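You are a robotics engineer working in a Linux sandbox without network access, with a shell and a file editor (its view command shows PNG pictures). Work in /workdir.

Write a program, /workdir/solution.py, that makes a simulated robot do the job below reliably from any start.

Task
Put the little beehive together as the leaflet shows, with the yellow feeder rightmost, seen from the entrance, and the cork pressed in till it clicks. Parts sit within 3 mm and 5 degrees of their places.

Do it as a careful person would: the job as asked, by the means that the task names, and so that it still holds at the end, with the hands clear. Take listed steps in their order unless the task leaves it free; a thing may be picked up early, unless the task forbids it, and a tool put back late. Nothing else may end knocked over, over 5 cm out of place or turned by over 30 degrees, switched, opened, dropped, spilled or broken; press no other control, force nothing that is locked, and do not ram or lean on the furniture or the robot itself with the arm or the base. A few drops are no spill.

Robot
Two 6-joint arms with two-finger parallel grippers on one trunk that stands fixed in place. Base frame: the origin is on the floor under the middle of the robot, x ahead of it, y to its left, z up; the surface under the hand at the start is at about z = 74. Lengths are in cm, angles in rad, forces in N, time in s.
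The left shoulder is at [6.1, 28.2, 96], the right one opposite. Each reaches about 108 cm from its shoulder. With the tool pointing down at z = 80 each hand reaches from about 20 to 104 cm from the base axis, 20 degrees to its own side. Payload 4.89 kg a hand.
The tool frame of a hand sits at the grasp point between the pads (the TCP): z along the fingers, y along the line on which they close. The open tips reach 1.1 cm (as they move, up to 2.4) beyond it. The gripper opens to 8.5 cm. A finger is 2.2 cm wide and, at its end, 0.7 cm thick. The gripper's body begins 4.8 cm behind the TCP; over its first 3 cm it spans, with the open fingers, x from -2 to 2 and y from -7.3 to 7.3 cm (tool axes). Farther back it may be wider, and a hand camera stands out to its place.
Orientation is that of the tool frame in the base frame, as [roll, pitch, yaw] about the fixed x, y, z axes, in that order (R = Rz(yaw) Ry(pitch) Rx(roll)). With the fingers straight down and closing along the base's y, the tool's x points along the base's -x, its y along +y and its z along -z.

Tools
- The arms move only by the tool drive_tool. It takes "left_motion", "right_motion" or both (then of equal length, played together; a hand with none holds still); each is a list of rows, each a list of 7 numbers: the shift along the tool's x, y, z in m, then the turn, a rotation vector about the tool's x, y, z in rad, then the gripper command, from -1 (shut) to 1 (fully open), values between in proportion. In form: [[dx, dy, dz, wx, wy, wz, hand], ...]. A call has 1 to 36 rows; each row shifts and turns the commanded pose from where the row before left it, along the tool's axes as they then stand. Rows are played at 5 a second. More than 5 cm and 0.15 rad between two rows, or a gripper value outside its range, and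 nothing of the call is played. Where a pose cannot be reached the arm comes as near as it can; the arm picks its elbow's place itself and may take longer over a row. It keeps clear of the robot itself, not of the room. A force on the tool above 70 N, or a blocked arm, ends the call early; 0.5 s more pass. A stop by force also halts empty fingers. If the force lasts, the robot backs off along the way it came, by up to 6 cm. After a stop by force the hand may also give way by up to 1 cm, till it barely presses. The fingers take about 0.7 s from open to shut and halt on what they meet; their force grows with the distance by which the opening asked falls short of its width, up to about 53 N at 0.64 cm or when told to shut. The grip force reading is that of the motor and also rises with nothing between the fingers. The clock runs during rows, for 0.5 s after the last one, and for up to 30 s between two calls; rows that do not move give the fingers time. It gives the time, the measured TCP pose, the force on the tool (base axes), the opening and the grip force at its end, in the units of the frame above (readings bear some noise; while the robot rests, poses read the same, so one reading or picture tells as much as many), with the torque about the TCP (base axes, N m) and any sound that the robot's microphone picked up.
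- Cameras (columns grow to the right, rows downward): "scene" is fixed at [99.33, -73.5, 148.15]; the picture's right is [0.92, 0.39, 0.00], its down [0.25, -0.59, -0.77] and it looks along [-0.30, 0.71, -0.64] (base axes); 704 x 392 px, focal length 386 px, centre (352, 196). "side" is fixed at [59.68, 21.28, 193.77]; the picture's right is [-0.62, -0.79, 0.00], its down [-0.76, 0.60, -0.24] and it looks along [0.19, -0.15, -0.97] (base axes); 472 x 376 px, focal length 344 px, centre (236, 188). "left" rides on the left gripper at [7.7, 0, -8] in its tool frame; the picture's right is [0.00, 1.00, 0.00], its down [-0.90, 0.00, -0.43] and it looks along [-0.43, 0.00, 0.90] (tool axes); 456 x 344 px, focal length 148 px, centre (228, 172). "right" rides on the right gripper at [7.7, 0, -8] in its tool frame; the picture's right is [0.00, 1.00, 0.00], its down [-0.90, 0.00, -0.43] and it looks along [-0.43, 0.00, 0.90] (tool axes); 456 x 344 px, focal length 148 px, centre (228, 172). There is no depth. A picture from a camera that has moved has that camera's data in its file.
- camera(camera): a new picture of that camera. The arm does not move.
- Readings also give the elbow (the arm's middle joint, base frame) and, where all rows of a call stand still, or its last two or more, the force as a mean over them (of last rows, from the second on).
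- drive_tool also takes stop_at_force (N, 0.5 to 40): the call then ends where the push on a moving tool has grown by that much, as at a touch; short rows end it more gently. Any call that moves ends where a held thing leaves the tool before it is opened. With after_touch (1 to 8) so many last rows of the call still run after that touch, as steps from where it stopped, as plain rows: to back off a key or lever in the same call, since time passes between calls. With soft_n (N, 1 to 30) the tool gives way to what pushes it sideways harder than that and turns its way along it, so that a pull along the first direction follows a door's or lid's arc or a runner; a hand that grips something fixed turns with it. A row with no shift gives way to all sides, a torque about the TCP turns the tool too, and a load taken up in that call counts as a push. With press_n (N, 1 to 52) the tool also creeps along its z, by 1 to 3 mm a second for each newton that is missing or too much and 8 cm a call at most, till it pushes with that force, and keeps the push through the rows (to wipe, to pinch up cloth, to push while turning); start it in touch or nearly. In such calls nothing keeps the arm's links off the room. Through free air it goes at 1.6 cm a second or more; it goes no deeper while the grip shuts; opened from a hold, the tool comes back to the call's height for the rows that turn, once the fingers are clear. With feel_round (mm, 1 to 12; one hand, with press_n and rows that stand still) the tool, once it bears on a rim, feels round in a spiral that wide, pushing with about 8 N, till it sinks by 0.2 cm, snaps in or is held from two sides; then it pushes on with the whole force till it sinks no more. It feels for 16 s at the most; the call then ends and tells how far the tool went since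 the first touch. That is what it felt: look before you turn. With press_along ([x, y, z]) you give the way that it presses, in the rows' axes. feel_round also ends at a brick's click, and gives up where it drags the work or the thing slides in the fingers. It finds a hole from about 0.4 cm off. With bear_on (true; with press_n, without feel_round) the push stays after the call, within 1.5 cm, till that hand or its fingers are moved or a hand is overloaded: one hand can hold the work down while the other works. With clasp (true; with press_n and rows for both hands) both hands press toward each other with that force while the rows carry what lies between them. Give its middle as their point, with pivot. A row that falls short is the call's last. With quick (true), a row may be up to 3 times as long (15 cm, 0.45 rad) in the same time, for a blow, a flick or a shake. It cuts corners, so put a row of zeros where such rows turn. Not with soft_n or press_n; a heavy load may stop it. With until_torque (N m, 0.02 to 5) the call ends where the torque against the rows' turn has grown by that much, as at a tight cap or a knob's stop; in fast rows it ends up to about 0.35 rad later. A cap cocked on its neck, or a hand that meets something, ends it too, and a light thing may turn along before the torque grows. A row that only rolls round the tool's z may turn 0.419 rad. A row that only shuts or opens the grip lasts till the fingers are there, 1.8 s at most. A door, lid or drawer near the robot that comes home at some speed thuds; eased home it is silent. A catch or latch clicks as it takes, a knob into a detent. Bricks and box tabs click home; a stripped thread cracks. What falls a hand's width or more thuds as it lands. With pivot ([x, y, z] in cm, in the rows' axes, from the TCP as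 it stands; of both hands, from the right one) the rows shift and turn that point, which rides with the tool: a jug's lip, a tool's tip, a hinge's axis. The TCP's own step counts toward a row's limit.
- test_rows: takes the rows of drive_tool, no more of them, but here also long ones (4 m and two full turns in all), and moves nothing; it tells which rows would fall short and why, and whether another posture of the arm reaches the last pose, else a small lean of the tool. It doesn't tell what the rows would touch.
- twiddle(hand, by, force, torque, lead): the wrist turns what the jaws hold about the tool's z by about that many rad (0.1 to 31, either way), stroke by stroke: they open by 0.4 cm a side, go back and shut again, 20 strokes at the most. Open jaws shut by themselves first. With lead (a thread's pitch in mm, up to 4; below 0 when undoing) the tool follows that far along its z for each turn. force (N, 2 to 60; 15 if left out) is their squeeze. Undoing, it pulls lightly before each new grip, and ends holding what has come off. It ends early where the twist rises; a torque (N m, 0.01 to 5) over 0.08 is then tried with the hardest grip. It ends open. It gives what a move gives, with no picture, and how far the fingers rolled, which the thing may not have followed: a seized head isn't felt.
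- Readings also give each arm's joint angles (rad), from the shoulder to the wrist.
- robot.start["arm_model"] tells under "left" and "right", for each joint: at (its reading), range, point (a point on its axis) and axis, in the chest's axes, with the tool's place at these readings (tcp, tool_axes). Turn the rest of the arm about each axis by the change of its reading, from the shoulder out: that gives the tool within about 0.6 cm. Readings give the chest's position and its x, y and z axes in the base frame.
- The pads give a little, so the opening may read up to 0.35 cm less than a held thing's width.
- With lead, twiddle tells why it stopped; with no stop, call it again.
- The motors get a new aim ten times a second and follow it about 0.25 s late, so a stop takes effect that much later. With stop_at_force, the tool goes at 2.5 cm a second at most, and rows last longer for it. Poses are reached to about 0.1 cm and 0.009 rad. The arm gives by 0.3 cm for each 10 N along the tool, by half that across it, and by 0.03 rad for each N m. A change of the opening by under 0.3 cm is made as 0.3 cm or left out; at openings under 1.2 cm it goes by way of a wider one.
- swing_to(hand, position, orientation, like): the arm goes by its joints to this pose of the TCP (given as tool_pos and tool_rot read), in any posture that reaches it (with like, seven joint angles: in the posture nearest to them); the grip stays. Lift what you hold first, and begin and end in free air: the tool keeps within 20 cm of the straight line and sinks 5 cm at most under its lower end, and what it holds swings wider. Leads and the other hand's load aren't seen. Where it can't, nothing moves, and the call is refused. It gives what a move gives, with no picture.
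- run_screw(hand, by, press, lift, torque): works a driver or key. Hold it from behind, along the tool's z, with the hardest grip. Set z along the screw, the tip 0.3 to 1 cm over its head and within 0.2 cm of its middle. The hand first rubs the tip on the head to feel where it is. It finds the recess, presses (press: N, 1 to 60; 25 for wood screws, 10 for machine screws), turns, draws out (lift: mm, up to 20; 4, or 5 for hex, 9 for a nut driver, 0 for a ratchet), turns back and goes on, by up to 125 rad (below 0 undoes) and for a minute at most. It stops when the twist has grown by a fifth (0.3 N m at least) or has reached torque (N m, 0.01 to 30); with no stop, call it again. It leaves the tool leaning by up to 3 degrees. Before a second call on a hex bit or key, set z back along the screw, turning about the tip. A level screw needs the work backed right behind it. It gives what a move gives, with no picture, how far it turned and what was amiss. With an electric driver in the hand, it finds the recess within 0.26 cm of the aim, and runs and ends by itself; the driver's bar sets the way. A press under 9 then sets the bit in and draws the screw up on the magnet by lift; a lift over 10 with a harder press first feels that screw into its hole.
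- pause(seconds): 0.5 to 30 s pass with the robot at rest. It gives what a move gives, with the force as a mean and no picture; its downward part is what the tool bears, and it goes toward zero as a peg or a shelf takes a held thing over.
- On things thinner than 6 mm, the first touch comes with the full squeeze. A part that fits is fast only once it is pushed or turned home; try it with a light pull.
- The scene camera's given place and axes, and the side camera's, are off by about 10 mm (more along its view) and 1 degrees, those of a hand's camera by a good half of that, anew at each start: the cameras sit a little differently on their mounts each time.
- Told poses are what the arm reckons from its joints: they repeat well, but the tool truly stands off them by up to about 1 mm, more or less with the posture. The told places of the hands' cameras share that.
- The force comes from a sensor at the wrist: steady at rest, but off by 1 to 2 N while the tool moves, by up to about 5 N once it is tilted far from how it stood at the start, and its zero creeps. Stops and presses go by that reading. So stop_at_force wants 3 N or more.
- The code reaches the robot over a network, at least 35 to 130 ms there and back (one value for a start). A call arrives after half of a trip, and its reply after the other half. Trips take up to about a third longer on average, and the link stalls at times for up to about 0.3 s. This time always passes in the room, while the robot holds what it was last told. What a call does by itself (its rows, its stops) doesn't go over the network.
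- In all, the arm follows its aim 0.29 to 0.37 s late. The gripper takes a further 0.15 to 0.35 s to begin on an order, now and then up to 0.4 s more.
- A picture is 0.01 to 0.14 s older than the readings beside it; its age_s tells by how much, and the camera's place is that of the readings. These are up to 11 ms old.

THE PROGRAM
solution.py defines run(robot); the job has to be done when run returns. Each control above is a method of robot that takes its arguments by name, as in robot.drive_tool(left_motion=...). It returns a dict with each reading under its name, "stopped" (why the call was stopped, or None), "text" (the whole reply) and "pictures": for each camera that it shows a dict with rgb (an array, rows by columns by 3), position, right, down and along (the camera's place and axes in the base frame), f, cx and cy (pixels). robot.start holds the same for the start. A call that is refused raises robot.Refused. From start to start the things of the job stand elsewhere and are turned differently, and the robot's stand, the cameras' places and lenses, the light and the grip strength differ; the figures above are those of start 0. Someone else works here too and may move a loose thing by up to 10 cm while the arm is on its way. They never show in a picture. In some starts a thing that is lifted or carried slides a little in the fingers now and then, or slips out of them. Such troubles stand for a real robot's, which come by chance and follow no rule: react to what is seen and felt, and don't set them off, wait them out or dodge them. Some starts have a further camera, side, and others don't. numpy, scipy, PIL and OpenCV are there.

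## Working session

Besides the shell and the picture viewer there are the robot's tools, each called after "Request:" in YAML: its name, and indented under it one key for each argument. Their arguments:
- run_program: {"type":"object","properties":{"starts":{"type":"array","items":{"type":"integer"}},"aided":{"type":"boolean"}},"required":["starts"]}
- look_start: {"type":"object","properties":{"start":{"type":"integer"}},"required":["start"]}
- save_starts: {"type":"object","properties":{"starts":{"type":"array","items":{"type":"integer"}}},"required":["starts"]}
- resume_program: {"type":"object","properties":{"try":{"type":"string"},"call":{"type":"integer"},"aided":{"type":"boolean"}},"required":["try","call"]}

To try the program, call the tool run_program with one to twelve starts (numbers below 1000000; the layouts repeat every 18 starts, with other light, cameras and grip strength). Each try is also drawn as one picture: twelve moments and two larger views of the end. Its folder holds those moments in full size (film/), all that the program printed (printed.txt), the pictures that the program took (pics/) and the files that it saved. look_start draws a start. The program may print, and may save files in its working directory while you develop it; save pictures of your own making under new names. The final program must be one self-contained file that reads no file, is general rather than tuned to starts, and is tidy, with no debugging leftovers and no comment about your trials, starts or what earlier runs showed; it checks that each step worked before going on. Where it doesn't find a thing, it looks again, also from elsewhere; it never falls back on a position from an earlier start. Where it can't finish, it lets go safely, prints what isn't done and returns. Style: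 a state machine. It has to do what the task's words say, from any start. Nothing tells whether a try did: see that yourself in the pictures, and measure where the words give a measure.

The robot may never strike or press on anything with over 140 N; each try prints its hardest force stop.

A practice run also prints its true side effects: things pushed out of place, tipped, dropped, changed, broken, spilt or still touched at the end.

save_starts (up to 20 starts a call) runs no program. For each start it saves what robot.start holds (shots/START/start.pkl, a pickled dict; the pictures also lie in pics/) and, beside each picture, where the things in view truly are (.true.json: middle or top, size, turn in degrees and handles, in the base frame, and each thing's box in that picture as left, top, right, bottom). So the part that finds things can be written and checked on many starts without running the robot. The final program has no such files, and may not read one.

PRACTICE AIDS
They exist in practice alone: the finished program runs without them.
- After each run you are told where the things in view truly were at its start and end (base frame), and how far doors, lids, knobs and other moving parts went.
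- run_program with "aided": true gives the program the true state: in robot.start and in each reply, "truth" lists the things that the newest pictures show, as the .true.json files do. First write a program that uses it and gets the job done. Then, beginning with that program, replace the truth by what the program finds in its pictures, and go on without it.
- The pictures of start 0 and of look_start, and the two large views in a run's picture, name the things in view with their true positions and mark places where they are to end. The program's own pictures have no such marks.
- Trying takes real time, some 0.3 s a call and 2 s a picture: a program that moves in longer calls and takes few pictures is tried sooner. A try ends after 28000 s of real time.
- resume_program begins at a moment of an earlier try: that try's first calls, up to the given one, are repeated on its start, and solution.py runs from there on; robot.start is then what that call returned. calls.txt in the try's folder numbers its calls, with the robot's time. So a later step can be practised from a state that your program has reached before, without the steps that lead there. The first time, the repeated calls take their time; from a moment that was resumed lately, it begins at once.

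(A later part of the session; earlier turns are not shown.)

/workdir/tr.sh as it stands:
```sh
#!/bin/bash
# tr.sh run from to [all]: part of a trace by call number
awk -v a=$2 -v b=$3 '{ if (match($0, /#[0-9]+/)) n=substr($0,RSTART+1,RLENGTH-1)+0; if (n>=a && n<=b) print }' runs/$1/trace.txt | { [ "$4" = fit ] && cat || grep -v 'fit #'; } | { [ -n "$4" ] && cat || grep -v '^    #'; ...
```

```bash
cd /workdir && sed -n 287,357p src/f_search.py; ./tr.sh 029_start107 300 420 | head -120
```

```text
    """So many of the scored poses, best first, without those that lie near a better one."""
    kept = []
    for score, pose in sorted(scored, key=lambda each: -each[0]):
        if len(kept) < count and not any(same_place(kind, pose, other, near, near / 4) for _, other in kept):
            kept.append((score, pose))
    return kept


class Scene:
    """What is known to stand on the table."""

    def __init__(self):
        self.things = []
        self.surface = None     # the cells of a skyline that are known to be table top
        self.lost = None        # the thing that went missing last

    def without(self, *left_out):
        return [thing for thing in self.things if thing not in left_out]

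    def outline_surface(self):
        self.surface = Skyline.covered(np.vstack([thing.points for thing in self.things]))

    @property
    def depth(self):
        """The least and the greatest x of the known table top."""
        return np.flatnonzero(self.surface.any(axis=1))[[0, -1]] + Skyline.CORNER[0]

    def forget(self, thing):
        self.things, self.lost = self.without(thing), thing

    def all(self, *kinds):
        return [thing for thing in self.things if thing.kind in kinds]

    @property
    def floor(self):
        return self.all(FLOOR)[0]

    @property
    def hive(self):
        return [thing for thing in self.things if thing.place is not None]

    @property
    def next_kind(self):
        return STEPS[len(self.hive) - 1][0] if self.hive else FLOOR

    def loose(self, kind):
        return [thing for thing in self.all(kind) if thing.place is None]

    def copy(self):
        scene = Scene()
        scene.things, scene.surface = [dataclasses.replace(thing) for thing in self.things], self.surface
        return scene

    def solids(self, *left_out):
        return [thing.solid for thing in self.without(*left_out)] + [TABLE]

    def rack_slots(self, kind):
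        return [rack.pose @ shift(x, 0, 1.6) for rack in self.all(RACK_OF.get(kind)) for x in RACK_PITCH * SLOTS]

    def racked(self, rack):
        """The frames that hang in a rack, each with its place there."""
        return [(thing, place) for thing in self.things if RACK_OF.get(thing.kind) is rack.kind
                for x, yaw in itertools.product(RACK_PITCH * SLOTS, (0, np.pi)) for place in [upright(x, 0, 1.6, yaw)]
                if apart(thing.pose, rack.pose @ place)[0] < 1.8 and apart(thing.pose, rack.pose @ place)[1] < 0.2]

    def sightings(self, views, kind, area, count, others):
        """Scores and poses, best first, at which the views show a part of this kind among the other solids."""
        likely = [each for look in kind.looks for level in kind.levels
                  for each in likely_poses(views, kind, look, shift(z=level), area, 25)]
        guesses = [(kind.model, pose) for pose in self.rack_slots(kind) if not crowds(kind, pose, others)]
        wanted = len(guesses) + 2 * count + 3 * len(kind.looks) + 2 * len(kind.levels)
 hold [ 0.02 -0. 0.06 -0. 0.32 -0. ] err [ 0.02 -0.01 0.03] yaw 0.3 tilt 0.5/0
 hive [ 78.5 -1.79 74.15 -0.04 -0.02 106.28] err [-0.02 -0.18 -0.15] yaw 0.3 tilt 0.0/2
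 lower -0.5 [0.23 0.2 ] -> 0.47
 hold [ 0.02 -0. 0.06 -0. 0.32 -0. ] err [-0.02 0.03 0.07] yaw 0.3 tilt 0.2/1
 hive [ 78.48 -1.75 74.15 -0.03 -0.04 106.01] err [-0.03 -0.05 -0.15] yaw 0.0 tilt 0.0/2
 hold [ 0.02 -0. 0.06 -0. 0.32 -0. ] err [ 0. -0. 0.13] yaw 0.2 tilt 0.3/1
 hive [ 78.51 -1.81 74.15 -0.02 -0.02 106.1 ] err [ 0.01 -0.11 -0.15] yaw 0.1 tilt 0.0/2
 lower -0.5 [-0.05 -0.08] -> 0.52
 hold [ 0.02 -0. 0.06 -0. 0.32 -0. ] err [-0.04 -0.01 0.11] yaw 0.1 tilt 0.2/0
 hive [ 78.52 -1.81 74.13 -0.03 -0.03 106.28] err [ 0.01 -0.01 -0.17] yaw 0.3 tilt 0.0/2
 hold [ 0.02 -0. 0.06 -0. 0.32 -0. ] err [-0.03 0.07 0.13] yaw 0.2 tilt 0.3/0
 hive [ 78.54 -1.93 74.12 -0.05 -0.04 106.09] err [ 0.03 -0.03 -0.18] yaw 0.1 tilt 0.1/2
 lower -0.5 [ 0.23 -0.08] -> 0.49
 hold [ 0.02 -0. 0.06 -0. 0.32 -0. ] err [-0.05 0.08 0.06] yaw -0.0 tilt 0.3/1
 hive [ 78.59 -1.92 74.1 -0.03 -0.02 106.44] err [-0.02 -0.02 -0.2 ] yaw 0.4 tilt 0.0/2
 hold [ 0.02 0. 0.06 -0. 0.32 -0. ] err [-0.02 0.05 0.05] yaw -0.0 tilt 0.3/1
 hive [ 78.59 -1.95 74.13 -0.03 -0.03 106.25] err [-0.02 -0.05 -0.17] yaw 0.3 tilt 0.0/2
 lower -0.5 [-0.05 0.2 ] -> 1.10
 hold [ 0.11 0. 0.53 -0. 0.32 -0. ] err [-0.04 0.12 0.09] yaw 0.1 tilt 0.3/0
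 hive [ 78.48 -1.71 74.15 -0.02 -0.05 106.27] err [-0.14 0.28 -0.15] yaw 0.3 tilt 0.0/2
 hold [ 0.11 0. 0.53 -0. 0.32 -0. ] err [-0. 0.05 0.16] yaw -0.1 tilt 0.1/1
 hive [ 78.4 -1.38 74.22 -0.02 -0.03 106.2 ] err [-0.2 0.62 -0.08] yaw 0.2 tilt 0.0/2
 lower -0.5 [0.09 0.34] -> 0.56
 hold [ 0.11 0. 0.53 -0. 0.32 -0. ] err [-0.07 0.05 0.13] yaw 0.2 tilt 0.6/0
 hive [ 78.34 -1.3 74.16 -0.04 -0.06 105.74] err [-0.18 0.79 -0.14] yaw -0.3 tilt 0.1/2
 hold [ 0.11 0. 0.53 -0. 0.32 -0. ] err [-0.04 0.08 0.1 ] yaw 0.2 tilt 0.0/1
 hive [ 78.3 -1.28 74.17 -0.06 -0.06 105.73] err [-0.21 0.82 -0.13] yaw 0.7 tilt 0.1/2
 lower -0.5 [ 0.09 -0.22] -> 0.82
 hold [ 0.11 0. 0.53 -0. 0.32 -0. ] err [-0.09 0.06 0.14] yaw -0.3 tilt 0.4/1
 hive [ 78.37 -1.27 74.13 -0.01 -0.02 106.41] err [-0.24 0.83 -0.17] yaw 0.4 tilt 0.0/2
 hold [ 0.11 0. 0.53 -0. 0.32 -0. ] err [-0.07 0.04 0.11] yaw -0.3 tilt 0.4/1
 hive [ 78.67 -2.17 74.14 -0.04 -0.01 106.41] err [ 0.06 -0.07 -0.16] yaw 0.4 tilt 0.0/2
 lower -0.5 [0.51 0.06] -> 0.57
 hold [ 0.11 0. 0.53 -0. 0.32 -0. ] err [-0.02 0.07 0.16] yaw -0.3 tilt 0.2/1
 hive [ 78.67 -2.19 74.13 -0.01 -0. 106.49] err [ 0.07 -0.09 -0.17] yaw 0.5 tilt 0.0/2
 hold [ 0.11 0. 0.53 -0. 0.32 -0. ] err [-0.04 0.04 0.09] yaw -0.3 tilt 0.1/1
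 hive [ 78.66 -2.23 74.15 -0.02 -0. 106.59] err [ 0.06 -0.13 -0.15] yaw 0.6 tilt 0.0/2
 lower -0.5 [-0.33 0.06] -> 1.05
 hold [ 0.11 0. 0.53 -0. 0.32 -0. ] err [-0.04 0.03 0.15] yaw -0.0 tilt 0.5/0
 hive [ 78.6 -2.06 74.15 -0.01 -0.03 106.84] err [-0.01 0.14 -0.35] yaw -0.2 tilt 0.0/0
 hold [ 0.11 0. 0.53 -0. 0.32 -0. ] err [-0.07 0.08 0.12] yaw 0.5 tilt 0.1/1
 hive [ 78.68 -2.23 74.13 -0.03 -0. 106.6 ] err [ 0.07 -0.12 -0.17] yaw 0.6 tilt 0.0/2
 TROUBLE Trouble("the shallow box doesn't go into its place")
RECOVER #348 real 859
CARRY #349 real 863
SET_DOWN #350 real 867
 hold [ 0.11 0. 0.53 -0. 0.32 -0. ] err [0.01 0.09 0.16] yaw 0.3 tilt 0.2/1
 lower -0.5 -> 0.12
 misfit aside 0.08 proud 0.23
 locate shallow box True err [0. 0.02 0.02] yaw 0.2 tilt 0.2/0
CHOOSE #357 real 875
INSPECT #357 real 875
 hive [ 78.66 -2.21 74.24 -0.13 0.09 106.55] err [ 0.05 -0.07 -0.06] yaw 0.5 tilt 0.1/2
 locate cork True err [-0.12 -0.14 -0.04] yaw -53.0 tilt 0.0/0
 station [78.68 -2.23 91.44]
CHOOSE #365 real 883
== shallow box at [100.02 -23.98 74.02 -0.14 -0.11 75.21] right lean 10 cant 0 pinch [-8.2 3.3 5.5] w1.2 open 3.0/3.0 cost 0.8 -> hive [ 78.65 -2.17 90.99 -0.13 0.09 106.
APPROACH #365 real 884
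 locate shallow box True err [0.03 0.02 0.06] yaw 0.3 tilt 0.1/0
GRASP #368 real 888
 locate shallow box True err [0.06 0.03 0.04] yaw 0.3 tilt 0.1/0
 locate shallow box True err [0.04 0.02 0.05] yaw 0.3 tilt 0.1/0
 hold [ 0.05 -0. -0.01 0. 0.22 0. ] err [0. 0.05 0.09] yaw 0.2 tilt 0.3/0
CARRY #374 real 894
 hold [ 0.05 -0. -0.01 0. 0.22 0. ] err [-0.04 0.11 0.08] yaw -0.2 tilt 0.1/0
 hive [ 78.64 -2.1 74.26 -0.04 0. 106.38] err [ 0.04 0. -0.04] yaw 0.4 tilt 0.0/2
SEAT #377 real 902
 hold [ 0.05 -0. -0.01 0. 0.22 0. ] err [0.05 0.03 0.13] yaw 0.3 tilt 0.2/0
 hive [ 78.69 -2.11 74.15 -0.02 0. 106.89] err [ 0.09 -0. -0.15] yaw 0.9 tilt 0.0/2
 lower -0.5 [0.12 0.05] -> 0.55
 hold [ 0.05 -0. -0.01 0. 0.22 0. ] err [-0.03 0.08 0.14] yaw -0.2 tilt 0.2/0
 hive [ 78.67 -2.05 74.15 -0. -0. 107.14] err [ 0.06 0.15 -0.25] yaw 0.1 tilt 0.0/1
 hold [ 0.05 -0. -0.01 0. 0.22 0. ] err [0.01 0.05 0.06] yaw -0.2 tilt 0.2/0
 hive [ 78.7 -2.19 74.13 -0.03 -0.01 107.1 ] err [-0. 0.01 -0.17] yaw 1.1 tilt 0.0/2
 lower -0.5 [0.26 0.05] -> 0.56
 hold [ 0.05 -0. -0.01 0. 0.22 0. ] err [0.03 0.04 0.05] yaw 0.2 tilt 0.1/0
 hive [ 78.72 -2.13 74.15 0. 0. 106.97] err [ 0.02 0.07 -0.15] yaw 1.0 tilt 0.0/2
 hold [ 0.05 -0. -0.01 0. 0.22 0. ] err [0.02 0.02 0.14] yaw 0.1 tilt 0.0/0
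 hive [ 78.76 -2.24 74.13 -0.02 0. 106.99] err [ 0.06 -0.04 -0.17] yaw 1.0 tilt 0.0/2
 lower -0.5 [-0.02 0.05] -> 0.55
 hold [ 0.05 -0. -0.01 0. 0.22 0. ] err [-0. 0.03 0.13] yaw 0.2 tilt 0.2/0
 hive [ 78.72 -2.16 74.15 -0.01 -0.01 107.26] err [ 0.01 0.14 -0.25] yaw 0.3 tilt 0.0/1
 hold [ 0.05 -0. -0.01 0. 0.22 0. ] err [-0.02 0.04 0.16] yaw 0.1 tilt 0.0/0
 hive [ 78.78 -2.33 74.14 -0.02 -0.01 107.2 ] err [-0.02 0.07 -0.16] yaw 0.2 tilt 0.0/2
 lower -0.5 [0.12 0.19] -> 0.55
 hold [ 0.05 -0. -0.01 0. 0.22 0. ] err [-0. 0. 0.14] yaw 0.2 tilt 0.3/1
 hive [ 78.8 -2.36 74.13 -0.01 -0. 107.28] err [-0. 0.04 -0.17] yaw 0.3 tilt 0.0/2
 hold [ 0.05 -0. -0.01 0. 0.22 0. ] err [-0.01 0.02 0.06] yaw 0.2 tilt 0.3/1
 hive [ 78.75 -2.41 74.13 -0.01 0.01 107.04] err [ 0.05 -0.01 -0.17] yaw 1.0 tilt 0.0/2
 lower -0.5 [ 0.12 -0.09] -> 0.57
 hold [ 0.05 -0. -0.01 0. 0.22 0. ] err [0.01 0.01 0.16] yaw -0.4 tilt 0.2/0
 hive [ 78.86 -2.37 74.15 -0. -0. 107.22] err [ 0.06 0.03 -0.25] yaw 0.2 tilt 0.0/2
 hold [ 0.05 -0. -0.01 0. 0.22 0. ] err [0.05 0.07 0.13] yaw -0.4 tilt 0.2/0
 hive [ 78.85 -2.41 74.14 -0.03 -0.02 107.18] err [ 0.04 -0.01 -0.16] yaw 0.2 tilt 0.0/2
 lower -0.5 [0.4 0.05] -> 0.56
 hold [ 0.05 -0. -0.01 0. 0.22 0. ] err [ 0.06 -0. 0.15] yaw 0.2 tilt 0.1/0
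 hive [ 78.87 -2.38 74.15 0.01 0.01 106.9 ] err [ 0.07 0.02 -0.15] yaw 0.9 tilt 0.0/2
 hold [ 0.05 -0. -0.01 0. 0.22 0. ] err [0.06 0.07 0.15] yaw 0.1 tilt 0.1/0
 hive [ 78.88 -2.46 74.13 -0.03 0.01 107. ] err [ 0.08 -0.05 -0.17] yaw 1.0 tilt 0.0/2
 lower -0.5 [-0.16 0.05] -> 0.55
 hold [ 0.05 -0. -0.01 0. 0.22 0. ] err [-0.01 0.08 0.13] yaw 0.2 tilt 0.2/0
 hive [ 78.82 -2.33 74.15 -0. 0. 107.54] err [ 0.02 0.27 -0.25] yaw 0.5 tilt 0.0/1
 hold [ 0.05 -0. -0.01 0. 0.22 0. ] err [0.07 0.06 0.14] yaw 0.2 tilt 0.1/0
 hive [ 78.8 -2.24 74.15 -0.03 -0.02 107.6 ] err [-0.11 0.46 -0.15] yaw 0.6 tilt 0.0/2
```

```bash
cd /workdir && ./tr.sh 029_start107 0 300 | grep -n "==\|TROUBLE\|CHECKED\|FOUND" | cut -c1-150; cat runs/029_start107/printed.txt | head -60
```

```text
21:== floor at [ 83.91 -0.44 74.03 -0.16 0.15 -87.7 ] left lean 0 cant 0 pinch [-8.2 0. 1.6] w1.2 open 3.0/3.0 cost 0.9 -> table [ 78. 0. 74. 0. 0. 10
35:== entrance block at [98. 6.35 74. -0.06 -0.03 64.01] left lean 0 cant 22 pinch [0. 0. 0.75] w1.2 open 3.0/3.0 cost 2.5 -> hive [ 84.16 1.72 75.12 
53: CHECKED entrance block m 0.83 0.85 aside 0.06 proud -0.01 OK err [-0.02 -0.15 -0.04] yaw 0.3 tilt 0.0/0
55:== deep box at [93.8 41.71 73.96 -0.03 0.05 18.95] left lean 0 cant 0 pinch [-8.2 0. 8.7] w1.2 open 3.0/3.0 cost 0.1 -> hive [ 78. -0.04 77.24 -0.0
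60: FOUND deep box [97.06 34.34 73.97 -0.14 0.04 16.9 ] err [ 0.06 -0.15 -0.03] yaw -0.1 tilt 0.1/0
62:== deep box at [97.06 34.34 73.97 -0.14 0.04 16.9 ] left lean 0 cant 0 pinch [-8.2 0. 8.7] w1.2 open 3.0/3.0 cost 0.1 -> hive [ 78. -0.04 77.24 -0.
80: CHECKED deep box m 0.79 0.79 aside 0.10 proud -0.05 OK err [-0.02 -0.14 0.1 ] yaw 0.5 tilt 0.0/0
82:== deep frame at [65.72 35.08 75.58 -0.07 -1.71 3.4 ] left lean 10 cant 0 pinch [0. 0. 8.8] w1.8 open 2.8/2.2 cost 1.8 -> hive [ 79.38 -5.1 78.3 -0
104: CHECKED deep frame m 0.71 0.73 aside 0.16 proud -0.04 OK err [-0.1 -0.01 0.01] yaw 0.1 tilt 0.0/0
106:== deep frame at [78.31 35.86 75.62 -0.04 0.04 3.49] left lean 10 cant 0 pinch [0. 0. 8.3] w1.8 open 2.8/2.2 cost 1.1 -> hive [ 78.48 -1.73 78.2 -
128: CHECKED deep frame m 0.63 0.66 aside 0.03 proud 0.01 OK err [-0.08 -0.13 0.02] yaw 0.4 tilt 0.1/0
130:== deep frame at [74. 35.6 75.59 0.01 0.04 3.5 ] left lean 0 cant 0 pinch [0. 0. 8.3] w1.8 open 2.8/2.2 cost 0.9 -> hive [ 77.6 1.55 78.22 0.07 -0
160: CHECKED deep frame m 0.72 0.72 aside 0.03 proud -0.03 OK err [ 0.12 -0.03 0.04] yaw 0.4 tilt 0.1/0
162:== feeder at [69.73 35.31 75.59 -0.27 -0.12 3.5 ] left lean 0 cant 0 pinch [0. 0. 8.8] w1.8 open 3.4/2.2 cost 1.2 -> hive [ 76.69 4.96 78.25 0.12 
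184: CHECKED feeder m 0.78 0.78 aside 0.09 proud 0.01 OK err [ 0.01 -0.07 0.07] yaw -0.7 tilt 0.1/0
186:== queen excluder at [72.97 19.44 74.01 -0.32 0.35 2.69] left lean 0 cant 0 pinch [-8.2 0. 1. ] w1.2 open 3.0/3.0 cost 0.1 -> hive [ 78.11 -0.14 8
206: TROUBLE Trouble("the queen excluder doesn't sit in its place")
216:== shallow box at [ 97.91 -24.66 74.04 0.04 0.06 95.22] right lean 10 cant 0 pinch [-8.2 0. 5.5] w1.2 open 3.0/3.0 cost 0.5 -> hive [ 78.41 -0.96 
#74 found deep box [97.1 34.4 79.8] up [-0. -0.  1.] err [ 0.06 -0.15 -0.03] yaw -0.1 tilt 0.1/0
#238 check TROUBLE Trouble("the queen excluder doesn't sit in its place")
#348 seat TROUBLE Trouble("the shallow box doesn't go into its place")
#508 DROP shallow frame in carry at [76.81, -5.72, 109.49]
#510 carry TROUBLE Trouble('the shallow frame left the fingers')
#612 found shallow frame [76.8 -2.  97.7] up [0.47 0.86 0.19] err [-0.78  0.08 -1.79] yaw -2.1 tilt 78.9/37
#612 turn shallow frame to [74. 18. 74.] up [0. 0. 1.] cost 5
#669 drag shallow frame to [78. 11. 74.] up [ 0.1 -0.   1. ] cost -1
#774 found shallow frame [76.1  2.  92.4] up [1.   0.03 0.04] err [-4.32  4.03  1.76] yaw 7.3 tilt 87.7/89
#774 turn shallow frame to [92. 15. 79.] up [0.  1.  0.2] cost 10
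#778 drag shallow frame to [89. 14. 76.] up [ 0. -0.  1.] cost 1
#870 found shallow frame [72.   4.1 91.3] up [-0.33  0.11  0.94] err [-8.4   6.11  0.74] yaw 24.3 tilt 20.5/89
#870 turn shallow frame to [96. 44. 74.] up [0. 0. 1.] cost 4
#977 found shallow frame [77.5  1.3 98.3] up [0.03 0.06 1.  ] err [-2.08  3.46  2.66] yaw 4.9 tilt 3.9/0
#1090 found shallow frame [74.5  5.4 93.2] up [0.36 0.9  0.25] err [-5.22  7.65 -2.43] yaw 29.5 tilt 75.3/0
#1090 turn shallow frame to [97. 41. 79.] up [0.  1.  0.2] cost 8
#1094 turn shallow frame to [97. 41. 79.] up [0.  1.  0.2] cost 8
#1099 grasp TROUBLE Trouble("the shallow frame wasn't between the fingers")
#1100 turn shallow frame to [95. 33. 79.] up [0.  1.  0.2] cost 9
#1108 grasp TROUBLE Trouble("the fingers didn't shut on the shallow frame")
#1110 drag shallow frame to [76. 12. 75.] up [0. 0. 1.] cost -1
#1223 found shallow frame [77.2  4.9 92.4] up [ 0.53  0.85 -0.02] err [-2.47  7.73  1.85] yaw -49.4 tilt 91.3/89
#1223 turn shallow frame to [93. 37. 79.] up [0.  1.  0.2] cost 7
#1231 grasp TROUBLE Trouble("the fingers didn't shut on the shallow frame")
#1233 turn shallow frame to [93. 37. 79.] up [0.  1.  0.2] cost 8
#1239 grasp TROUBLE Trouble("the fingers didn't shut on the shallow frame")
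#1241 turn shallow frame to [93. 37. 79.] up [0.  1.  0.2] cost 9
#1249 grasp TROUBLE Trouble("the fingers didn't shut on the shallow frame")
#1251 turn shallow frame to [93. 37. 79.] up [0.  1.  0.2] cost 10
#1259 grasp TROUBLE Trouble("the fingers didn't shut on the shallow frame")
#1363 found shallow frame [111.5 -36.9  74.1] up [ 0.73 -0.19 -0.65] err [ 29.54 -25.83 -21.73] yaw -80.1 tilt 130.7/3
Not done (no grasp and no way were found for the next part): shallow frame, inner cover, cork, roof
calls 1365 real 5409
```

```bash
cd /workdir && ./tr.sh 029_start107 218 262 all; sed -n 1,400p src/d_view.py
```

```text
 #218 t412 l rows 2 [64.84, 19.12, 81.6] w 3.0 F [1.0, 0.1, -0.2] T [0.0, 0.14, 0.02]
 #219 t415 l rows 11 sf4 [64.83, 19.09, 77.45] w 3.0 F [0.4, 0.0, 0.5] T [-0.01, 0.08, 0.02]
 locate queen excluder True err [-0. -0.09 -0.05] yaw -0.3 tilt 0.2/0
 locate queen excluder True err [ 0.01 -0.12 -0.04] yaw -0.4 tilt 0.1/0
 #221 t417 l rows 2 [64.84, 19.09, 77.46] w 1.2 F [0.1, 0.5, 0.0] T [-0.07, 0.02, 0.05]
 #222 t419 l rows 6 sf14 [64.78, 19.13, 79.56] w 1.2 F [1.4, 0.2, -1.6] T [-0.03, 0.29, 0.01]
 hold [-0.02 0. 0. -0. 0.19 -0. ] err [-0.04 -0.04 0.02] yaw -0.1 tilt 0.4/0
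CARRY #223 real 677
 #224 t422 l rows 7 [64.79, 19.0, 90.4] w 1.2 F [1.3, 0.6, -1.4] T [-0.1, 0.28, 0.01]
 #225 t426 l rows 17 [81.87, -2.6, 94.45] w 1.2 F [1.7, 1.1, -1.0] T [-0.05, 0.28, 0.01]
 hold [-0.02 0. 0.35 -0. 0.19 0. ] err [-0.06 -0.1 0.08] yaw 0.2 tilt 0.3/1
 hive [ 78.07 -0.13 73.96 0.01 -0. 105.29] err [ 0.07 -0.13 0.01] yaw 0.3 tilt 0.0/0
 #227 t428 l rows 8 [75.88, 7.85, 94.55] w 1.2 F [1.4, 0.1, -0.4] T [0.07, 0.21, 0.03]
SEAT #227 real 686
 hold [-0.02 0. 0.35 -0. 0.19 0. ] err [-0.05 -0.07 0.06] yaw 0.3 tilt 0.4/1
 hive [ 78.54 -1.25 73.96 -0.01 -0.01 104.9 ] err [ 0.54 -1.25 0.01] yaw -0.1 tilt 0.0/0
 #229 t430 l rows 4 sf5.0 [76.25, 6.69, 94.54] w 1.2 F [0.8, 1.4, -1.3] T [-0.11, 0.16, 0.02]
 #230 t432 l rows 5 sf5.0 [76.34, 6.72, 93.15] w 1.2 F [0.9, 0.3, -1.0] T [0.04, 0.15, 0.03]
 #231 t434 l rows 9 sf5.0 [76.21, 6.76, 92.14] w 1.2 F [1.6, 0.4, -0.2] T [-0.05, 0.26, -0.04]  TOUCH
 lower -0.5 [-0.12 -0.12] -> 0.17
 hold [-0.02 0. 0.35 -0. 0.19 0. ] err [-0.03 -0.09 -0.17] yaw 0.1 tilt 0.9/2
 hive [ 78.51 -1.28 73.96 -0.01 -0.01 105.01] err [ 0.51 -1.28 0.01] yaw 0.0 tilt 0.0/0
 #233 t436 l rows 2 [76.22, 6.75, 92.17] w 3.04 F [1.1, 0.4, 0.0] T [-0.06, 0.17, 0.02]
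 #234 t439 l rows 8 sf8 [76.21, 6.75, 95.18] w 3.04 F [0.1, 0.7, -1.2] T [-0.11, 0.03, 0.01]
CHECK #234 real 696
 #236 t440 l rows 2 [76.22, 6.75, 95.71] w 3.04 F [0.4, 0.1, -0.3] T [-0.02, 0.05, 0.0]
 #237 t442 l rows 6 [82.18, 6.69, 97.09] w 3.04 F [0.1, 0.2, 0.2] T [-0.03, 0.03, 0.01]
 misfit aside 0.05 proud 0.65
 hive [ 78.5 -1.28 73.96 -0. -0. 105.01] err [ 0.49 -1.28 0.01] yaw 0.0 tilt 0.0/0
 misfit aside 0.04 proud 0.65
 TROUBLE Trouble("the queen excluder doesn't sit in its place")
RECOVER #238 real 699
CHOOSE #238 real 699
INSPECT #238 real 699
 #239 t446 l rows 15 [56.0, 46.2, 108.02] w 3.04 F [0.5, 0.4, 0.4] T [-0.07, 0.07, 0.0]
 #240 t450 r rows 15 [77.99, -4.19, 106.08] w 8.52 F [-0.9, 0.0, 0.2] T [0.01, -0.09, 0.0]
 #242 t454 r rows 13 [75.51, -1.33, 106.11] w 8.52 F [-1.1, 0.4, 0.2] T [-0.06, -0.14, 0.0]
 #244 t457 r rows 12 [78.61, -2.24, 106.09] w 8.52 F [-0.7, 0.2, -0.4] T [-0.01, -0.08, 0.02]
 hive [ 78.41 -0.96 73.95 -0. -0. 105.58] err [ 0.41 -0.96 0. ] yaw 0.6 tilt 0.0/0
 locate queen excluder True err [-0. -0.1 -0.07] yaw 0.2 tilt 1.6/2
 locate cork True err [-0.04 -0.12 -0.06] yaw -52.9 tilt 0.0/0
 station [78.5 -1.28 88.81]
 misfit aside 0.24 proud 0.37
CHOOSE #245 real 708
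== shallow box at [ 97.91 -24.66 74.04 0.04 0.06 95.22] right lean 10 cant 0 pinch [-8.2 0. 5.5] w1.2 open 3.0/3.0 cost 0.5 -> hive [ 78.41 -0.96 90.7 -0. -0. 105.58] att
APPROACH #245 real 710
 #246 t462 r rows 14 [98.11, -32.99, 85.62] w 8.52 F [-0.8, 0.3, 0.1] T [-0.05, -0.08, 0.01]
 #247 t465 r rows 2 [98.11, -32.98, 85.63] w 2.96 F [-1.0, 0.2, 0.2] T [-0.04, -0.11, 0.0]
 locate shallow box True err [-0.02 -0.06 0.03] yaw 0.2 tilt 0.2/0
GRASP #248 real 713
 #249 t466 r rows 2 [98.23, -32.74, 85.6] w 2.96 F [-0.6, 0.9, -0.7] T [-0.12, -0.1, 0.0]
 #250 t468 r rows 9 sf4 [98.18, -32.71, 82.24] w 2.96 F [-0.7, 1.1, 0.6] T [-0.15, -0.06, -0.02]
 locate shallow box True err [-0.04 -0.06 0.05] yaw 0.1 tilt 0.2/0
 locate shallow box True err [-0.02 -0.06 0.03] yaw 0.1 tilt 0.2/0
 #252 t471 r rows 2 [98.17, -32.71, 82.24] w 1.2 F [-0.9, 0.1, 1.4] T [0.01, 0.11, 0.09]
 #253 t473 r rows 6 sf14 [98.2, -32.77, 84.21] w 1.2 F [-0.3, 0.3, -3.2] T [-0.21, -0.06, 0.01]
 hold [ 0.02 -0. 0.06 -0. 0.32 -0. ] err [0.03 0.01 0.07] yaw -0.2 tilt 0.3/0
CARRY #254 real 721
 #255 t478 r rows 19 [80.12, -3.01, 101.54] w 1.2 F [-0.9, 0.3, -3.0] T [-0.19, -0.17, -0.01]
 hold [ 0.02 -0. 0.06 -0. 0.32 0. ] err [0.04 0.02 0.07] yaw -0.6 tilt 0.2/0
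 hive [ 78.43 -1.23 74.2 -0.03 -0.01 105.47] err [ 0.02 -0.13 -0.1 ] yaw 0.5 tilt 0.0/2
 #257 t480 r rows 7 [80.22, -9.29, 101.7] w 1.2 F [-0.9, 0.6, -2.9] T [-0.25, -0.16, -0.02]
SEAT #257 real 728
 hold [ 0.02 -0. 0.06 0. 0.32 0. ] err [0.04 0.02 0.09] yaw -0.5 tilt 0.1/0
 hive [ 78.44 -1.28 74.17 -0.01 0.03 105.39] err [ 0.04 -0.17 -0.13] yaw 0.4 tilt 0.0/2
 #259 t482 r rows 2 sf5.0 [80.19, -9.21, 101.73] w 1.2 F [-1.1, 0.6, -2.6] T [-0.25, -0.18, 0.0]
 #260 t483 r rows 5 sf5.0 [80.12, -9.15, 100.1] w 1.2 F [-0.8, 0.4, -1.9] T [-0.24, -0.14, 0.0]
 #261 t485 r rows 9 sf5.0 [80.07, -9.18, 99.59] w 1.2 F [-1.5, 1.1, -1.5] T [-0.27, -0.2, -0.02]  TOUCH
 lower -0.5 [0.09 0.06] -> 0.50
 hold [ 0.02 -0. 0.06 -0. 0.32 0. ] err [-0.02 0.05 0.12] yaw -0.5 tilt 0.3/0
 hive [ 78.43 -1.31 74.14 -0.01 -0.02 105.58] err [ 0.03 -0.11 -0.16] yaw 0.6 tilt 0.0/2

# ------------------------------------------------------------------------------------- pictures

class View:
    """A picture with its camera's pose and the pixels that the gripper doesn't cover."""

    def __init__(self, picture, pose, clear=None, gain=1.0):
        self.image = cv2.GaussianBlur(np.asarray(picture["rgb"], np.float32), (0, 0), 0.6)
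        self.pose = pose
        self.focal = picture["f"]
        self.centre = np.array([picture["cx"], picture["cy"]]) - 0.5
        self.clear = np.ones(self.image.shape[:2], np.uint8) if clear is None else clear
        self.paints = COLOURS * gain    # as they look to this camera, in this light
        self.carrying = []              # the (model, pose) of what the hand held

    @property
    def eye(self):
        return self.pose[:3, 3]

    def project(self, points):
        local = (points - self.eye) @ self.pose[:3, :3]
        return np.where(local[..., 2:] > 0.5, self.focal * local[..., :2] / np.maximum(local[..., 2:], 0.5)
                        + self.centre, -1e4)

    def rays(self, pixels):
        flat = (pixels - self.centre) / self.focal
        return unit(np.c_[flat, np.ones(len(flat))]) @ self.pose[:3, :3].T

    def sees(self, pixels):
        rows, columns = self.clear.shape
        u, v = np.moveaxis(np.rint(pixels).astype(int), -1, 0)
        inside = (u >= 2) & (u < columns - 2) & (v >= 2) & (v < rows - 2)
        return inside & (self.clear[np.clip(v, 0, rows - 1), np.clip(u, 0, columns - 1)] > 0)

    def lit(self, paints, normals):
        """How faces of these paints look: brightest when they look up, and the feeder's plastic then glares."""
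        up = np.maximum(np.asarray(normals)[..., 2:], 0)
        glare = GLARE * np.expand_dims(paints == PAINT["ochre"], -1) * up ** 4
        return np.minimum(self.paints[paints] * (0.55 + 0.45 * up) + glare, 255)

    def colours(self, pixels):
        """The colours at a two-dimensional array of pixels."""
        return cv2.remap(self.image, pixels.astype(np.float32), None, cv2.INTER_CUBIC, borderMode=cv2.BORDER_REPLICATE)


def camera_pose(picture):
    return pose_of(picture["position"], [picture["right"], picture["down"], picture["along"]])


def clear_of_gripper(picture, mount, opening):
    """The mask of the pixels that the hand's own gripper leaves free."""
    view = View(picture, mount)
    covered = np.zeros_like(view.clear)
    for solid in finger_solids(opening) + PALM:
        pixels = view.project(solid)
        pixels = pixels[pixels[:, 0] > -1e4].astype(np.int32)
        cv2.fillConvexPoly(covered, cv2.convexHull(pixels), 1)
    return 1 - cv2.dilate(covered, cv2.getStructuringElement(cv2.MORPH_ELLIPSE, (7, 7)))


def weighted_chroma(change):
    """A change of log colour, with its hue part stressed: shadows alter that part least."""
    return 2.0 * change - change.mean(axis=-1, keepdims=True)


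@dataclasses.dataclass
class Marks:
    """Points on a model's visible edges, and where the picture has fitting edges across them."""
    view: View
    points: np.ndarray      # in the fitted frame
    pixels: np.ndarray
    normals: np.ndarray
    weights: np.ndarray
    contrast: np.ndarray    # the expected change of colour along the normal; zero where unknown
    offsets: np.ndarray = None
    strengths: np.ndarray = None

    def search(self, reach):
        """Finds up to four edges within so many pixels of each mark."""
        steps = np.arange(-reach - 1.5, reach + 1.6, 0.5)
        line = self.pixels[:, None] + steps[:, None] * self.normals[:, None]
        along = (self.normals @ [[0, 1], [-1, 0]])[:, None]
        colours = sum(self.view.colours(line + side * along) for side in (-1, 0, 1)) / 3
        level = colours[:, np.abs(steps) <= 4].mean(axis=1, keepdims=True)
        level = 0.6 * level + 0.4 * level.mean(axis=2, keepdims=True) + 8
        change = weighted_chroma((colours[:, 3:] - colours[:, :-3]) / level)
        known = self.contrast.any(axis=1)[:, None]
        score = np.where(known, np.einsum("nsc,nc->ns", change, self.contrast), np.linalg.norm(change, axis=2))
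        before, here, after = score[:, :-2], score[:, 1:-1], score[:, 2:]
        peak = (here > before) & (here >= after) & (here > 0.03) & self.view.sees(line[:, 2:-3])
        offsets = steps[2:-3] + 0.25 + 0.25 * (after - before) / np.maximum(2 * here - before - after, 1e-6)
        strengths = np.where(peak, here ** 2 / (here ** 2 + 0.11 ** 2), 0)
        best = np.argsort(-strengths, axis=1)[:, :4]
        self.offsets = np.take_along_axis(np.where(peak, offsets, 0), best, axis=1)
        self.strengths = np.take_along_axis(strengths, best, axis=1)
        return self

    def moves(self, pose):
        """How far each mark lies along its normal when the model is at this pose."""
        return ((self.view.project(carried(pose, self.points)) - self.pixels) * self.normals).sum(axis=1)

    def slopes(self, pose):
        """The change of moves with small shifts and turns in the model's own axes."""
        base = self.moves(pose)
        return np.stack([(self.moves(pose @ nudge(1e-3 * axis)) - base) / 1e-3 for axis in np.eye(6)], axis=1)


def nudge(six):
    return shift(*six[:3]) @ turn(*six[3:])


def edge_marks(view, group, pose, others):
    """Marks the edges that a group of (model, place) pairs ought to show at this pose among the others."""
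    things = [(model, pose @ place) for model, place in group] + others + view.carrying
    own = np.vstack([carried(place, model.points) for model, place in group])
    directions = np.vstack([model.directions @ (pose @ place)[:3, :3].T for model, place in group])
    points = carried(pose, own)
    pixels = view.project(points)
    kept = np.flatnonzero(view.sees(pixels))
    sight = points[kept] - view.eye
    kept = kept[cast(things, view.eye, unit(sight))[0] > np.linalg.norm(sight, axis=1) - 0.03]
    pixels = pixels[kept]
    run = (view.project(points[kept] + 0.01 * directions[kept]) - pixels) * 30
    normals = unit(run) @ [[0, 1], [-1, 0]]
    beside = pixels + np.array([-1.7, -0.45, 0.45, 1.7])[:, None, None] * normals
    _, paint, facing, _ = cast(things, view.eye, view.rays(beside.reshape(-1, 2)))
    paint, facing = paint.reshape(4, -1), facing.reshape(4, -1, 3)
    shade = np.log(view.lit(paint, facing))
    contrast = weighted_chroma(shade[2] - shade[1])
    size = np.linalg.norm(contrast, axis=1)
    unknown = (paint[1:3] == PAINT["unknown"]).any(axis=0)
    alone = (np.abs(shade[0] - shade[1]).max(axis=1) < 0.15) & (np.abs(shade[3] - shade[2]).max(axis=1) < 0.15)
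    weights = (np.minimum(np.linalg.norm(run, axis=1), 4) * np.where(alone, 1, 0.35)
               * np.where(unknown, 0.6, np.clip(2 * size - 0.4, 0, 1)))
    good = weights > 0.1
    return Marks(view, own[kept][good], pixels[good], normals[good], weights[good],
                 (unit(contrast) * ~unknown[:, None])[good])


@dataclasses.dataclass
class Fit:
    pose: np.ndarray
    match: float = 0.0      # the share of the expected edges that the pictures show
    extent: float = 0.0     # about how many pixels long those edges are


def agreement(offsets, strengths, moves, width):
    return strengths * np.exp(-0.5 * ((offsets - moves[..., None]) / width) ** 2)


def balanced(weights, slopes):
    """Shares in which the short edges that fix one way across the table count as much as the long ones."""
    grip = weights[:, None] * np.abs(slopes[:, :2])
    shares = (grip / (grip.sum(axis=0) + 0.1 * grip.sum())).sum(axis=1) + 1e-9
    return shares / shares.sum()


def best_jump(marks, pose, leeway, reach):
    """The nudge within the leeway that lays most marks on edges, by a narrowing random search."""
    slopes = np.vstack([m.slopes(pose) for m in marks])
    offsets, strengths, weights = (np.concatenate([getattr(m, name) for m in marks])
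                                   for name in ("offsets", "strengths", "weights"))
    chance = np.random.default_rng(0)
    some = chance.choice(len(weights), 200, p=balanced(weights, slopes))
    steps = np.arange(-reach - 2, reach + 2.1, 0.25)
    span = np.minimum(leeway, reach / (np.sqrt((slopes[some] ** 2).mean(axis=0)) + 1e-6))
    best = np.zeros((1, 6))
    for count, share in ((2500, 1), (1200, 0.3), (800, 0.1)):
        table = agreement(offsets[some], strengths[some], steps[:, None], 0.8 + share * reach / 8).max(axis=2)
        tries = np.vstack([best, best[chance.integers(len(best), size=count)]
                           + share * span * chance.uniform(-1, 1, (count, 6))])
        rows = np.clip(np.rint((tries @ slopes[some].T - steps[0]) * 4).astype(int), 0, len(steps) - 1)
        score = table[rows, np.arange(len(some))].mean(axis=1) - 0.01 * ((tries / (leeway + 1e-9)) ** 2).sum(axis=1)
        best = tries[np.argsort(-score)[:12]]
    return best[0]


def settle(marks, pose, prior, leeway):
    """Robust least squares of the marks on their edges, held toward the prior pose."""
    offsets, strengths, weights = (np.concatenate([getattr(m, name) for m in marks])
                                   for name in ("offsets", "strengths", "weights"))
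    slopes = np.vstack([m.slopes(pose) for m in marks])
    stiffness = np.diag(1 / (leeway + 1e-5) ** 2)
    for width in (1.3, 1.0, 0.8, 0.6, 0.6, 0.6):
        moves = np.concatenate([m.moves(pose) for m in marks])
        agree = agreement(offsets, strengths, moves, width)
        misses = offsets[np.arange(len(moves)), agree.argmax(axis=1)] - moves
        trust = weights * agree.max(axis=1) / 2
        away = inverse(prior) @ pose
        normal = slopes.T @ (trust[:, None] * slopes) + stiffness
        pull = slopes.T @ (trust * misses) - stiffness @ np.r_[away[:3, 3], rotation_vector(away)]
        pose = pose @ nudge(np.linalg.solve(normal, pull))
    return Fit(pose, balanced(weights, slopes) @ agreement(offsets, strengths, moves, 0.9).max(axis=1), weights.sum())


def align(mark, guess, leeway, reaches):
    """Lays the marks that mark(pose) gives on the pictures' edges, searching ever fewer pixels round them."""
    leeway = np.array(leeway, float)
    result = Fit(guess)
    for reach in reaches:
        marks = [m.search(reach) for m in mark(result.pose) if len(m.points)]
        if sum(len(m.points) for m in marks) < 8:
            return Fit(guess)
        jump = best_jump(marks, result.pose, leeway, reach) if reach > 3 else np.zeros(6)
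        result = settle(marks, result.pose @ nudge(jump), guess, leeway)
    return result


def fit(views, group, guess, others, leeway, reaches=(8, 3)):
    """Fits the group's pose to the views.  leeway: three shifts and three turns, as if the group stood upright."""
    mix = (inverse(guess) @ turn(z=yaw_of(guess)))[:3, :3] ** 2
    leeway = np.sqrt(np.reshape(leeway, (2, 3)) ** 2 @ mix.T).ravel()
    return align(lambda pose: [edge_marks(view, group, pose, others) for view in views], guess, leeway, reaches)


def track(views, group, guess, others, tight, *wider):
    """A fit within the tight leeway, unless one of the wider (leeway, margin) matches better by its margin."""
    options = [(fit(views, group, guess, others, tight, (3, 2)), 0)]
    options += [(fit(views, group, guess, others, leeway, (12, 5, 2)), margin) for leeway, margin in wider]
    return max(options, key=lambda each: each[0].match - each[1])[0]


def mount_error(pictures):
    """How a hand's camera sits off its told place, from the outline of the open gripper in its pictures."""
    view = View(dict(pictures[0], rgb=np.mean([picture["rgb"] for picture in pictures], axis=0)), np.eye(4))
    lines = carried(inverse(CAMERA_MOUNT), np.vstack([FINGER_OUTLINE, FINGER_OUTLINE[:, ::-1] * [1, -1, 1]]))
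    runs = np.repeat(lines[:, 1] - lines[:, 0], 8, axis=0)
    points = np.repeat(lines[:, 0], 8, axis=0) + runs * np.tile(np.arange(0.5, 8) / 8, len(lines))[:, None]

    def mark(pose):
        pixels = view.project(carried(pose, points))
        normals = unit(view.project(carried(pose, points + 0.01 * runs)) - pixels) @ [[0, 1], [-1, 0]]
        seen = view.sees(pixels + [0, 3])
        return [Marks(view, points[seen], pixels[seen], normals[seen], np.full(seen.sum(), 4.0),
                      unit(np.ones_like(points[seen])))]

    guesses = [align(mark, shift(*offset), (1, 1, 1, 0.012, 0.012, 0.012), (16, 6, 3))
               for offset in itertools.product((-0.8, 0, 0.8), (-0.8, 0, 0.8), (-1.5, -0.75, 0, 0.75, 1.5))]
    best = max(guesses, key=lambda guess: guess.match)
    found = align(mark, shift(*best.pose[:3, 3]), (1, 1, 1, 0.02, 0.02, 0.02), (8, 4, 2, 2))
    return inverse(found.pose), found.match
```

```bash
cd /workdir && ./tr.sh 029_start107 225 245 fit | grep -v '^ #'; cat dev/fl.py; cat dev/sv.py
```

```text
 fit #226 in hand moved [ 0. -0. -0.35 0. -0. -0. ]
 hold [-0.02 0. 0.35 -0. 0.19 0. ] err [-0.06 -0.1 0.08] yaw 0.2 tilt 0.3/1
 fit #226 n1 match 0.78 3 moved [ 0.01 -0.03 -0.05 -0. 0.01 -0.06]
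 fit #226 n1 match 0.78 12 moved [ 0.01 -0.03 -0.05 -0. 0.01 -0.06]
 hive [ 78.07 -0.13 73.96 0.01 -0. 105.29] err [ 0.07 -0.13 0.01] yaw 0.3 tilt 0.0/0
SEAT #227 real 686
 fit #228 in hand moved [ 0. 0. 0. -0. 0. -0.]
 hold [-0.02 0. 0.35 -0. 0.19 0. ] err [-0.05 -0.07 0.06] yaw 0.3 tilt 0.4/1
 fit #228 n1 match 0.59 3 moved [ 0.03 0.15 0. 0. 0. -0.43]
 fit #228 n1 match 0.71 12 moved [ 1.2 0.15 0. 0.01 0. -0.39]
 hive [ 78.54 -1.25 73.96 -0.01 -0.01 104.9 ] err [ 0.54 -1.25 0.01] yaw -0.1 tilt 0.0/0
 lower -0.5 [-0.12 -0.12] -> 0.17
 fit #232 in hand moved [ 0. 0. 0. -0. 0. 0.]
 hold [-0.02 0. 0.35 -0. 0.19 0. ] err [-0.03 -0.09 -0.17] yaw 0.1 tilt 0.9/2
 fit #232 n1 match 0.73 3 moved [ 0.02 -0.04 0. 0.02 0. 0.11]
 fit #232 n1 match 0.73 12 moved [ 0.81 -0.02 0. 0.01 0. 0.23]
 hive [ 78.51 -1.28 73.96 -0.01 -0.01 105.01] err [ 0.51 -1.28 0.01] yaw 0.0 tilt 0.0/0
CHECK #234 real 696
 fit #238 n2 match 0.50 3 moved [-0.03 -0. 0.18 -0.03 -0.52 0.44]
 fit #238 n2 match 0.75 12 moved [ 0.03 -0.06 0.34 -0.31 -1.76 0.06]
 misfit aside 0.05 proud 0.65
 fit #238 n2 match 0.69 3 moved [ 0. -0.01 0. 0. -0. -0. ]
 fit #238 n2 match 0.66 12 moved [ 0.47 -0.01 0. 0. -0. 0.06]
 hive [ 78.5 -1.28 73.96 -0. -0. 105.01] err [ 0.49 -1.28 0.01] yaw 0.0 tilt 0.0/0
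 fit #238 n2 match 0.51 3 moved [-0.03 0. 0.18 -0.04 -0.51 0.41]
 fit #238 n2 match 0.75 12 moved [ 0.03 -0.05 0.34 -0.29 -1.76 0.07]
 misfit aside 0.04 proud 0.65
 TROUBLE Trouble("the queen excluder doesn't sit in its place")
RECOVER #238 real 699
CHOOSE #238 real 699
INSPECT #238 real 699
 fit #245 n3 match 0.46 3 moved [-0.13 0. -0. 0. -0. 0.63]
 fit #245 n3 match 0.61 12 moved [-0.34 -0. -0.01 0. -0. 0.57]
 hive [ 78.41 -0.96 73.95 -0. -0. 105.58] err [ 0.41 -0.96 0. ] yaw 0.6 tilt 0.0/0
 fit #245 n3 match 0.73 3 moved [-0.1 -0.03 -0.07 0.06 0.18 0.08]
 fit #245 n3 match 0.73 12 moved [-0.1 -0.03 -0.07 0.07 0.17 0.08]
 locate queen excluder True err [-0. -0.1 -0.07] yaw 0.2 tilt 1.6/2
 fit #245 n3 match 0.88 3 moved [-0.1 0.01 -0.01 -0.01 -0.01 -0. ]
 fit #245 n3 match 0.88 12 moved [-0.11 0.02 -0.01 -0.01 -0. -0.04]
 locate cork True err [-0.04 -0.12 -0.06] yaw -52.9 tilt 0.0/0
 station [78.5 -1.28 88.81]
 fit #245 n3 match 0.72 3 moved [ 0.25 -0.06 0.22 -0.06 -0.92 -0.33]
 fit #245 n3 match 0.73 12 moved [ 0.27 -0.07 0.28 -0.23 -1.58 -0.42]
 misfit aside 0.24 proud 0.37
CHOOSE #245 real 708
== shallow box at [ 97.91 -24.66 74.04 0.04 0.06 95.22] right lean 10 cant 0 pinch [-8.2 0. 5.5] w1.2 open 3.0/3.0 cost 0.5 -> hive [ 78.41 -0.96 90.7 -0. -0. 105.58] att
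APPROACH #245 real 710
"""load fits of a debug run"""
import sys, pickle, json, glob, numpy as np, cv2
sys.path.insert(0,'/workdir')
import importlib.util, os
os.system('cd /workdir && cat src/[a-z]_*.py > /tmp/S.py')
sys.path.insert(0,'/tmp')
import S
from S import *
from PIL import Image
np.set_printoptions(precision=2, suppress=True, linewidth=200)
KINDS={k.name:k for k in INVENTORY}
MODELS={k.name:k.model for k in INVENTORY}; MODELS['table']=TABLE[0]
NAMES = {'hive floor':FLOOR,'entrance block':BLOCK,'deep hive box':DEEP_BOX,'deep frame':DEEP_FRAME,'frame feeder':FEEDER,'queen excluder':EXCLUDER,'shallow hive box':SHALLOW_BOX,'shallow frame':SHALLOW_FRAME,'inner cover':COVER,'cork bung':CORK,'hive roof':ROOF}
def unpack(L): return [(MODELS[n],p) for n,p in L]
def picture(run,n,hand):
    f=f'/workdir/runs/{run}/pics/{n:03d}_{hand}'
    d=json.load(open(f+'.json')); d['rgb']=np.array(Image.open(f+'.png').convert('RGB')); return d
@functools.cache
def index(run,hand):
    fs=sorted(glob.glob(f'/workdir/runs/{run}/pics/*_{hand}.json'))
    return [int(os.path.basename(f).split('_')[0]) for f in fs], np.array([camera_pose(json.load(open(f))) for f in fs])
def view(run,v):
    n,pose,opening,hand,mount,carrying=v
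    ns,P=index(run,hand)
    d=np.abs(P-pose@inverse(mount)).max(axis=(1,2))
    p=picture(run,ns[int(d.argmin())],hand)
    w=View(p,pose,clear_of_gripper(p,CAMERA_MOUNT@mount,opening),calib(run,hand)[1]); w.carrying=unpack(carrying); w.n=n; w.raw=p['rgb']; w.mount=mount; w.opening=opening; w.hand=hand
    return w
def fits(run): return pickle.load(open(f'/workdir/runs/{run}/fits.pkl','rb'))
def six(T): return np.r_[T[:3, 3], np.degrees(rotation_vector(T))]
def truth_of(kind,pose,truth):
    c = carried(pose, kind.model.middle)
    T = [t for t in truth or [] if NAMES.get(t['name']) is kind]
    return min(T, key=lambda t: np.linalg.norm(t['centre'] - c)) if T else None
def true_pose(kind,pose,truth):
    t=truth_of(kind,pose,truth)
    yaw=yaw_of(pose)+wrapped(np.radians(t['yaw'])-yaw_of(pose),np.pi)
    return upright(*t['centre'],yaw)@shift(*-kind.model.middle)
def draw(v,sets,others,scale=4,pad=25,box=None):
    """sets: list of (group,pose,colour)"""
    im=cv2.resize(v.raw,None,fx=scale,fy=scale,interpolation=cv2.INTER_CUBIC); P=[]
    for group,pose,col in sets:
        m=edge_marks(v,group,pose,others)
        for p,w in zip(m.pixels,m.weights):
            q=((p+0.5)*scale-0.5); cv2.circle(im,(int(q[0]*16),int(q[1]*16)),16,col,-1,cv2.LINE_AA,4)
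        P.append(m.pixels)
    P=np.vstack(P)
    a=np.maximum(P.min(0)-pad,0).astype(int)*scale; b=(P.max(0)+pad).astype(int)*scale
    if box: a=np.array(box[:2])*scale; b=np.array(box[2:])*scale
    return im[a[1]:b[1],a[0]:b[0]]
def side(ims,f):
    H=max(i.shape[0] for i in ims)
    Image.fromarray(np.hstack([np.pad(i,((0,H-i.shape[0]),(0,4),(0,0))) for i in ims])).save(f)
@functools.cache
def calib(run,hand):
    f=f'/workdir/runs/{run}/calib_{hand}.pkl'
    ns,_=index(run,hand); ns=[n for n in ns if n>0][:5]
    pics=[picture(run,n,hand) for n in ns]
    if not os.path.exists(f): pickle.dump(mount_error(pics)[0],open(f,'wb'))
    m=pickle.load(open(f,'rb'))
    return m,light_gain([View(p,camera_pose(p)@m,clear_of_gripper(p,CAMERA_MOUNT@m,8.5)) for p in pics]),pics
def survey_views(run):
    views=[]
    for hand in HANDS:
        m,g,pics=calib(run,hand)
        for p in pics:
            v=View(p,camera_pose(p)@m,clear_of_gripper(p,CAMERA_MOUNT@m,8.5),g); v.raw=p['rgb']; views.append(v)
    return views
def survey_things(run):
    import re
    T=[]
    for l in open(f'/workdir/runs/{run}/trace.txt'):
        if l.startswith(('CHOOSE','SEARCH')): break
        m=re.match(r'   ([a-z ]+) \[(.*)\]',l)
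        if m:
            v=np.array(m[2].split(),float); T.append(Thing(KINDS[m[1]],shift(*v[:3])@turn(*np.radians(v[3:]))))
    return T
def start_truth(run):
    s=int(run.split('start')[1])
    T=json.load(open(glob.glob(f'/workdir/shots/{s%18}/pics/*scene*.true.json')[0]))
    return T if isinstance(T,list) else T.get('things',T)
def holds(run):
    """sequences of look_holding fits, one list per grasp: (kind, pinch, lean, [fit...], hive errs)"""
    import re
    F=fits(run); by={}
    for f in F: by.setdefault(f['n'],[]).append(f)
    seqs=[]; n=0
    for l in open(f'/workdir/runs/{run}/trace.txt'):
        m=re.search(r'#(\d+)',l)
        if m: n=int(m[1])
        m=re.match(r'== (.*) at .* lean (\d+) .*Pinch\(x=([-\d.]+), y=([-\d.]+), bottom=([\d.]+), heading=(?:np.float64\()?([\d.]+)',l)
        if m: cur=dict(kind=KINDS[m[1]],lean=int(m[2]),pinch=[float(m[k]) for k in (3,4,5,6)],looks=[]); seqs.append(cur)
        if l.startswith('      hold'): cur['looks'].append(dict(f=by[n][0],hive=None,n=n))
        if l.startswith('      hive') and cur['looks'] and cur['looks'][-1]['n']==n and 'err' in l:
            cur['looks'][-1]['hive']=np.array(re.search(r'err \[(.*?)\]',l)[1].split(),float)
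    return [s for s in seqs if s['looks']]
"""sv.py run n[,n..] [scale] [box]: show views with the fitted models"""
from fl import *
run=sys.argv[1]; ns=[int(x) for x in sys.argv[2].split(',')]; sc=int(sys.argv[3]) if len(sys.argv)>3 else 2
box=[int(x) for x in sys.argv[4].split(',')] if len(sys.argv)>4 else [60,20,400,344]
F=fits(run); ims=[]
for n in ns:
    fs=[f for f in F if f['n']==n]
    best={}
    for f in fs:
        k=tuple(g[0] for g in f['group'])
        if k not in best or f['match']>best[k]['match']+0.1: best[k]=f
    im=None
    for f,col in zip(best.values(),[(255,0,255),(0,255,255),(255,255,0)]):
        v=view(run,f['views'][-1])
        if im is None: im=cv2.resize(v.raw,None,fx=sc,fy=sc,interpolation=cv2.INTER_CUBIC)
        print(n,[g[0] for g in f['group']],round(float(f['match']),2))
        if not os.environ.get('RAW'):
          for p in edge_marks(v,unpack(f['group']),f['pose'],unpack(f['others'])).pixels:
            q=((p+0.5)*sc-0.5); cv2.circle(im,(int(q[0]*16),int(q[1]*16)),12,col,-1,cv2.LINE_AA,4)
    ims.append(im[box[1]*sc:box[3]*sc,box[0]*sc:box[2]*sc])
side(ims,'/tmp/a.png')
```

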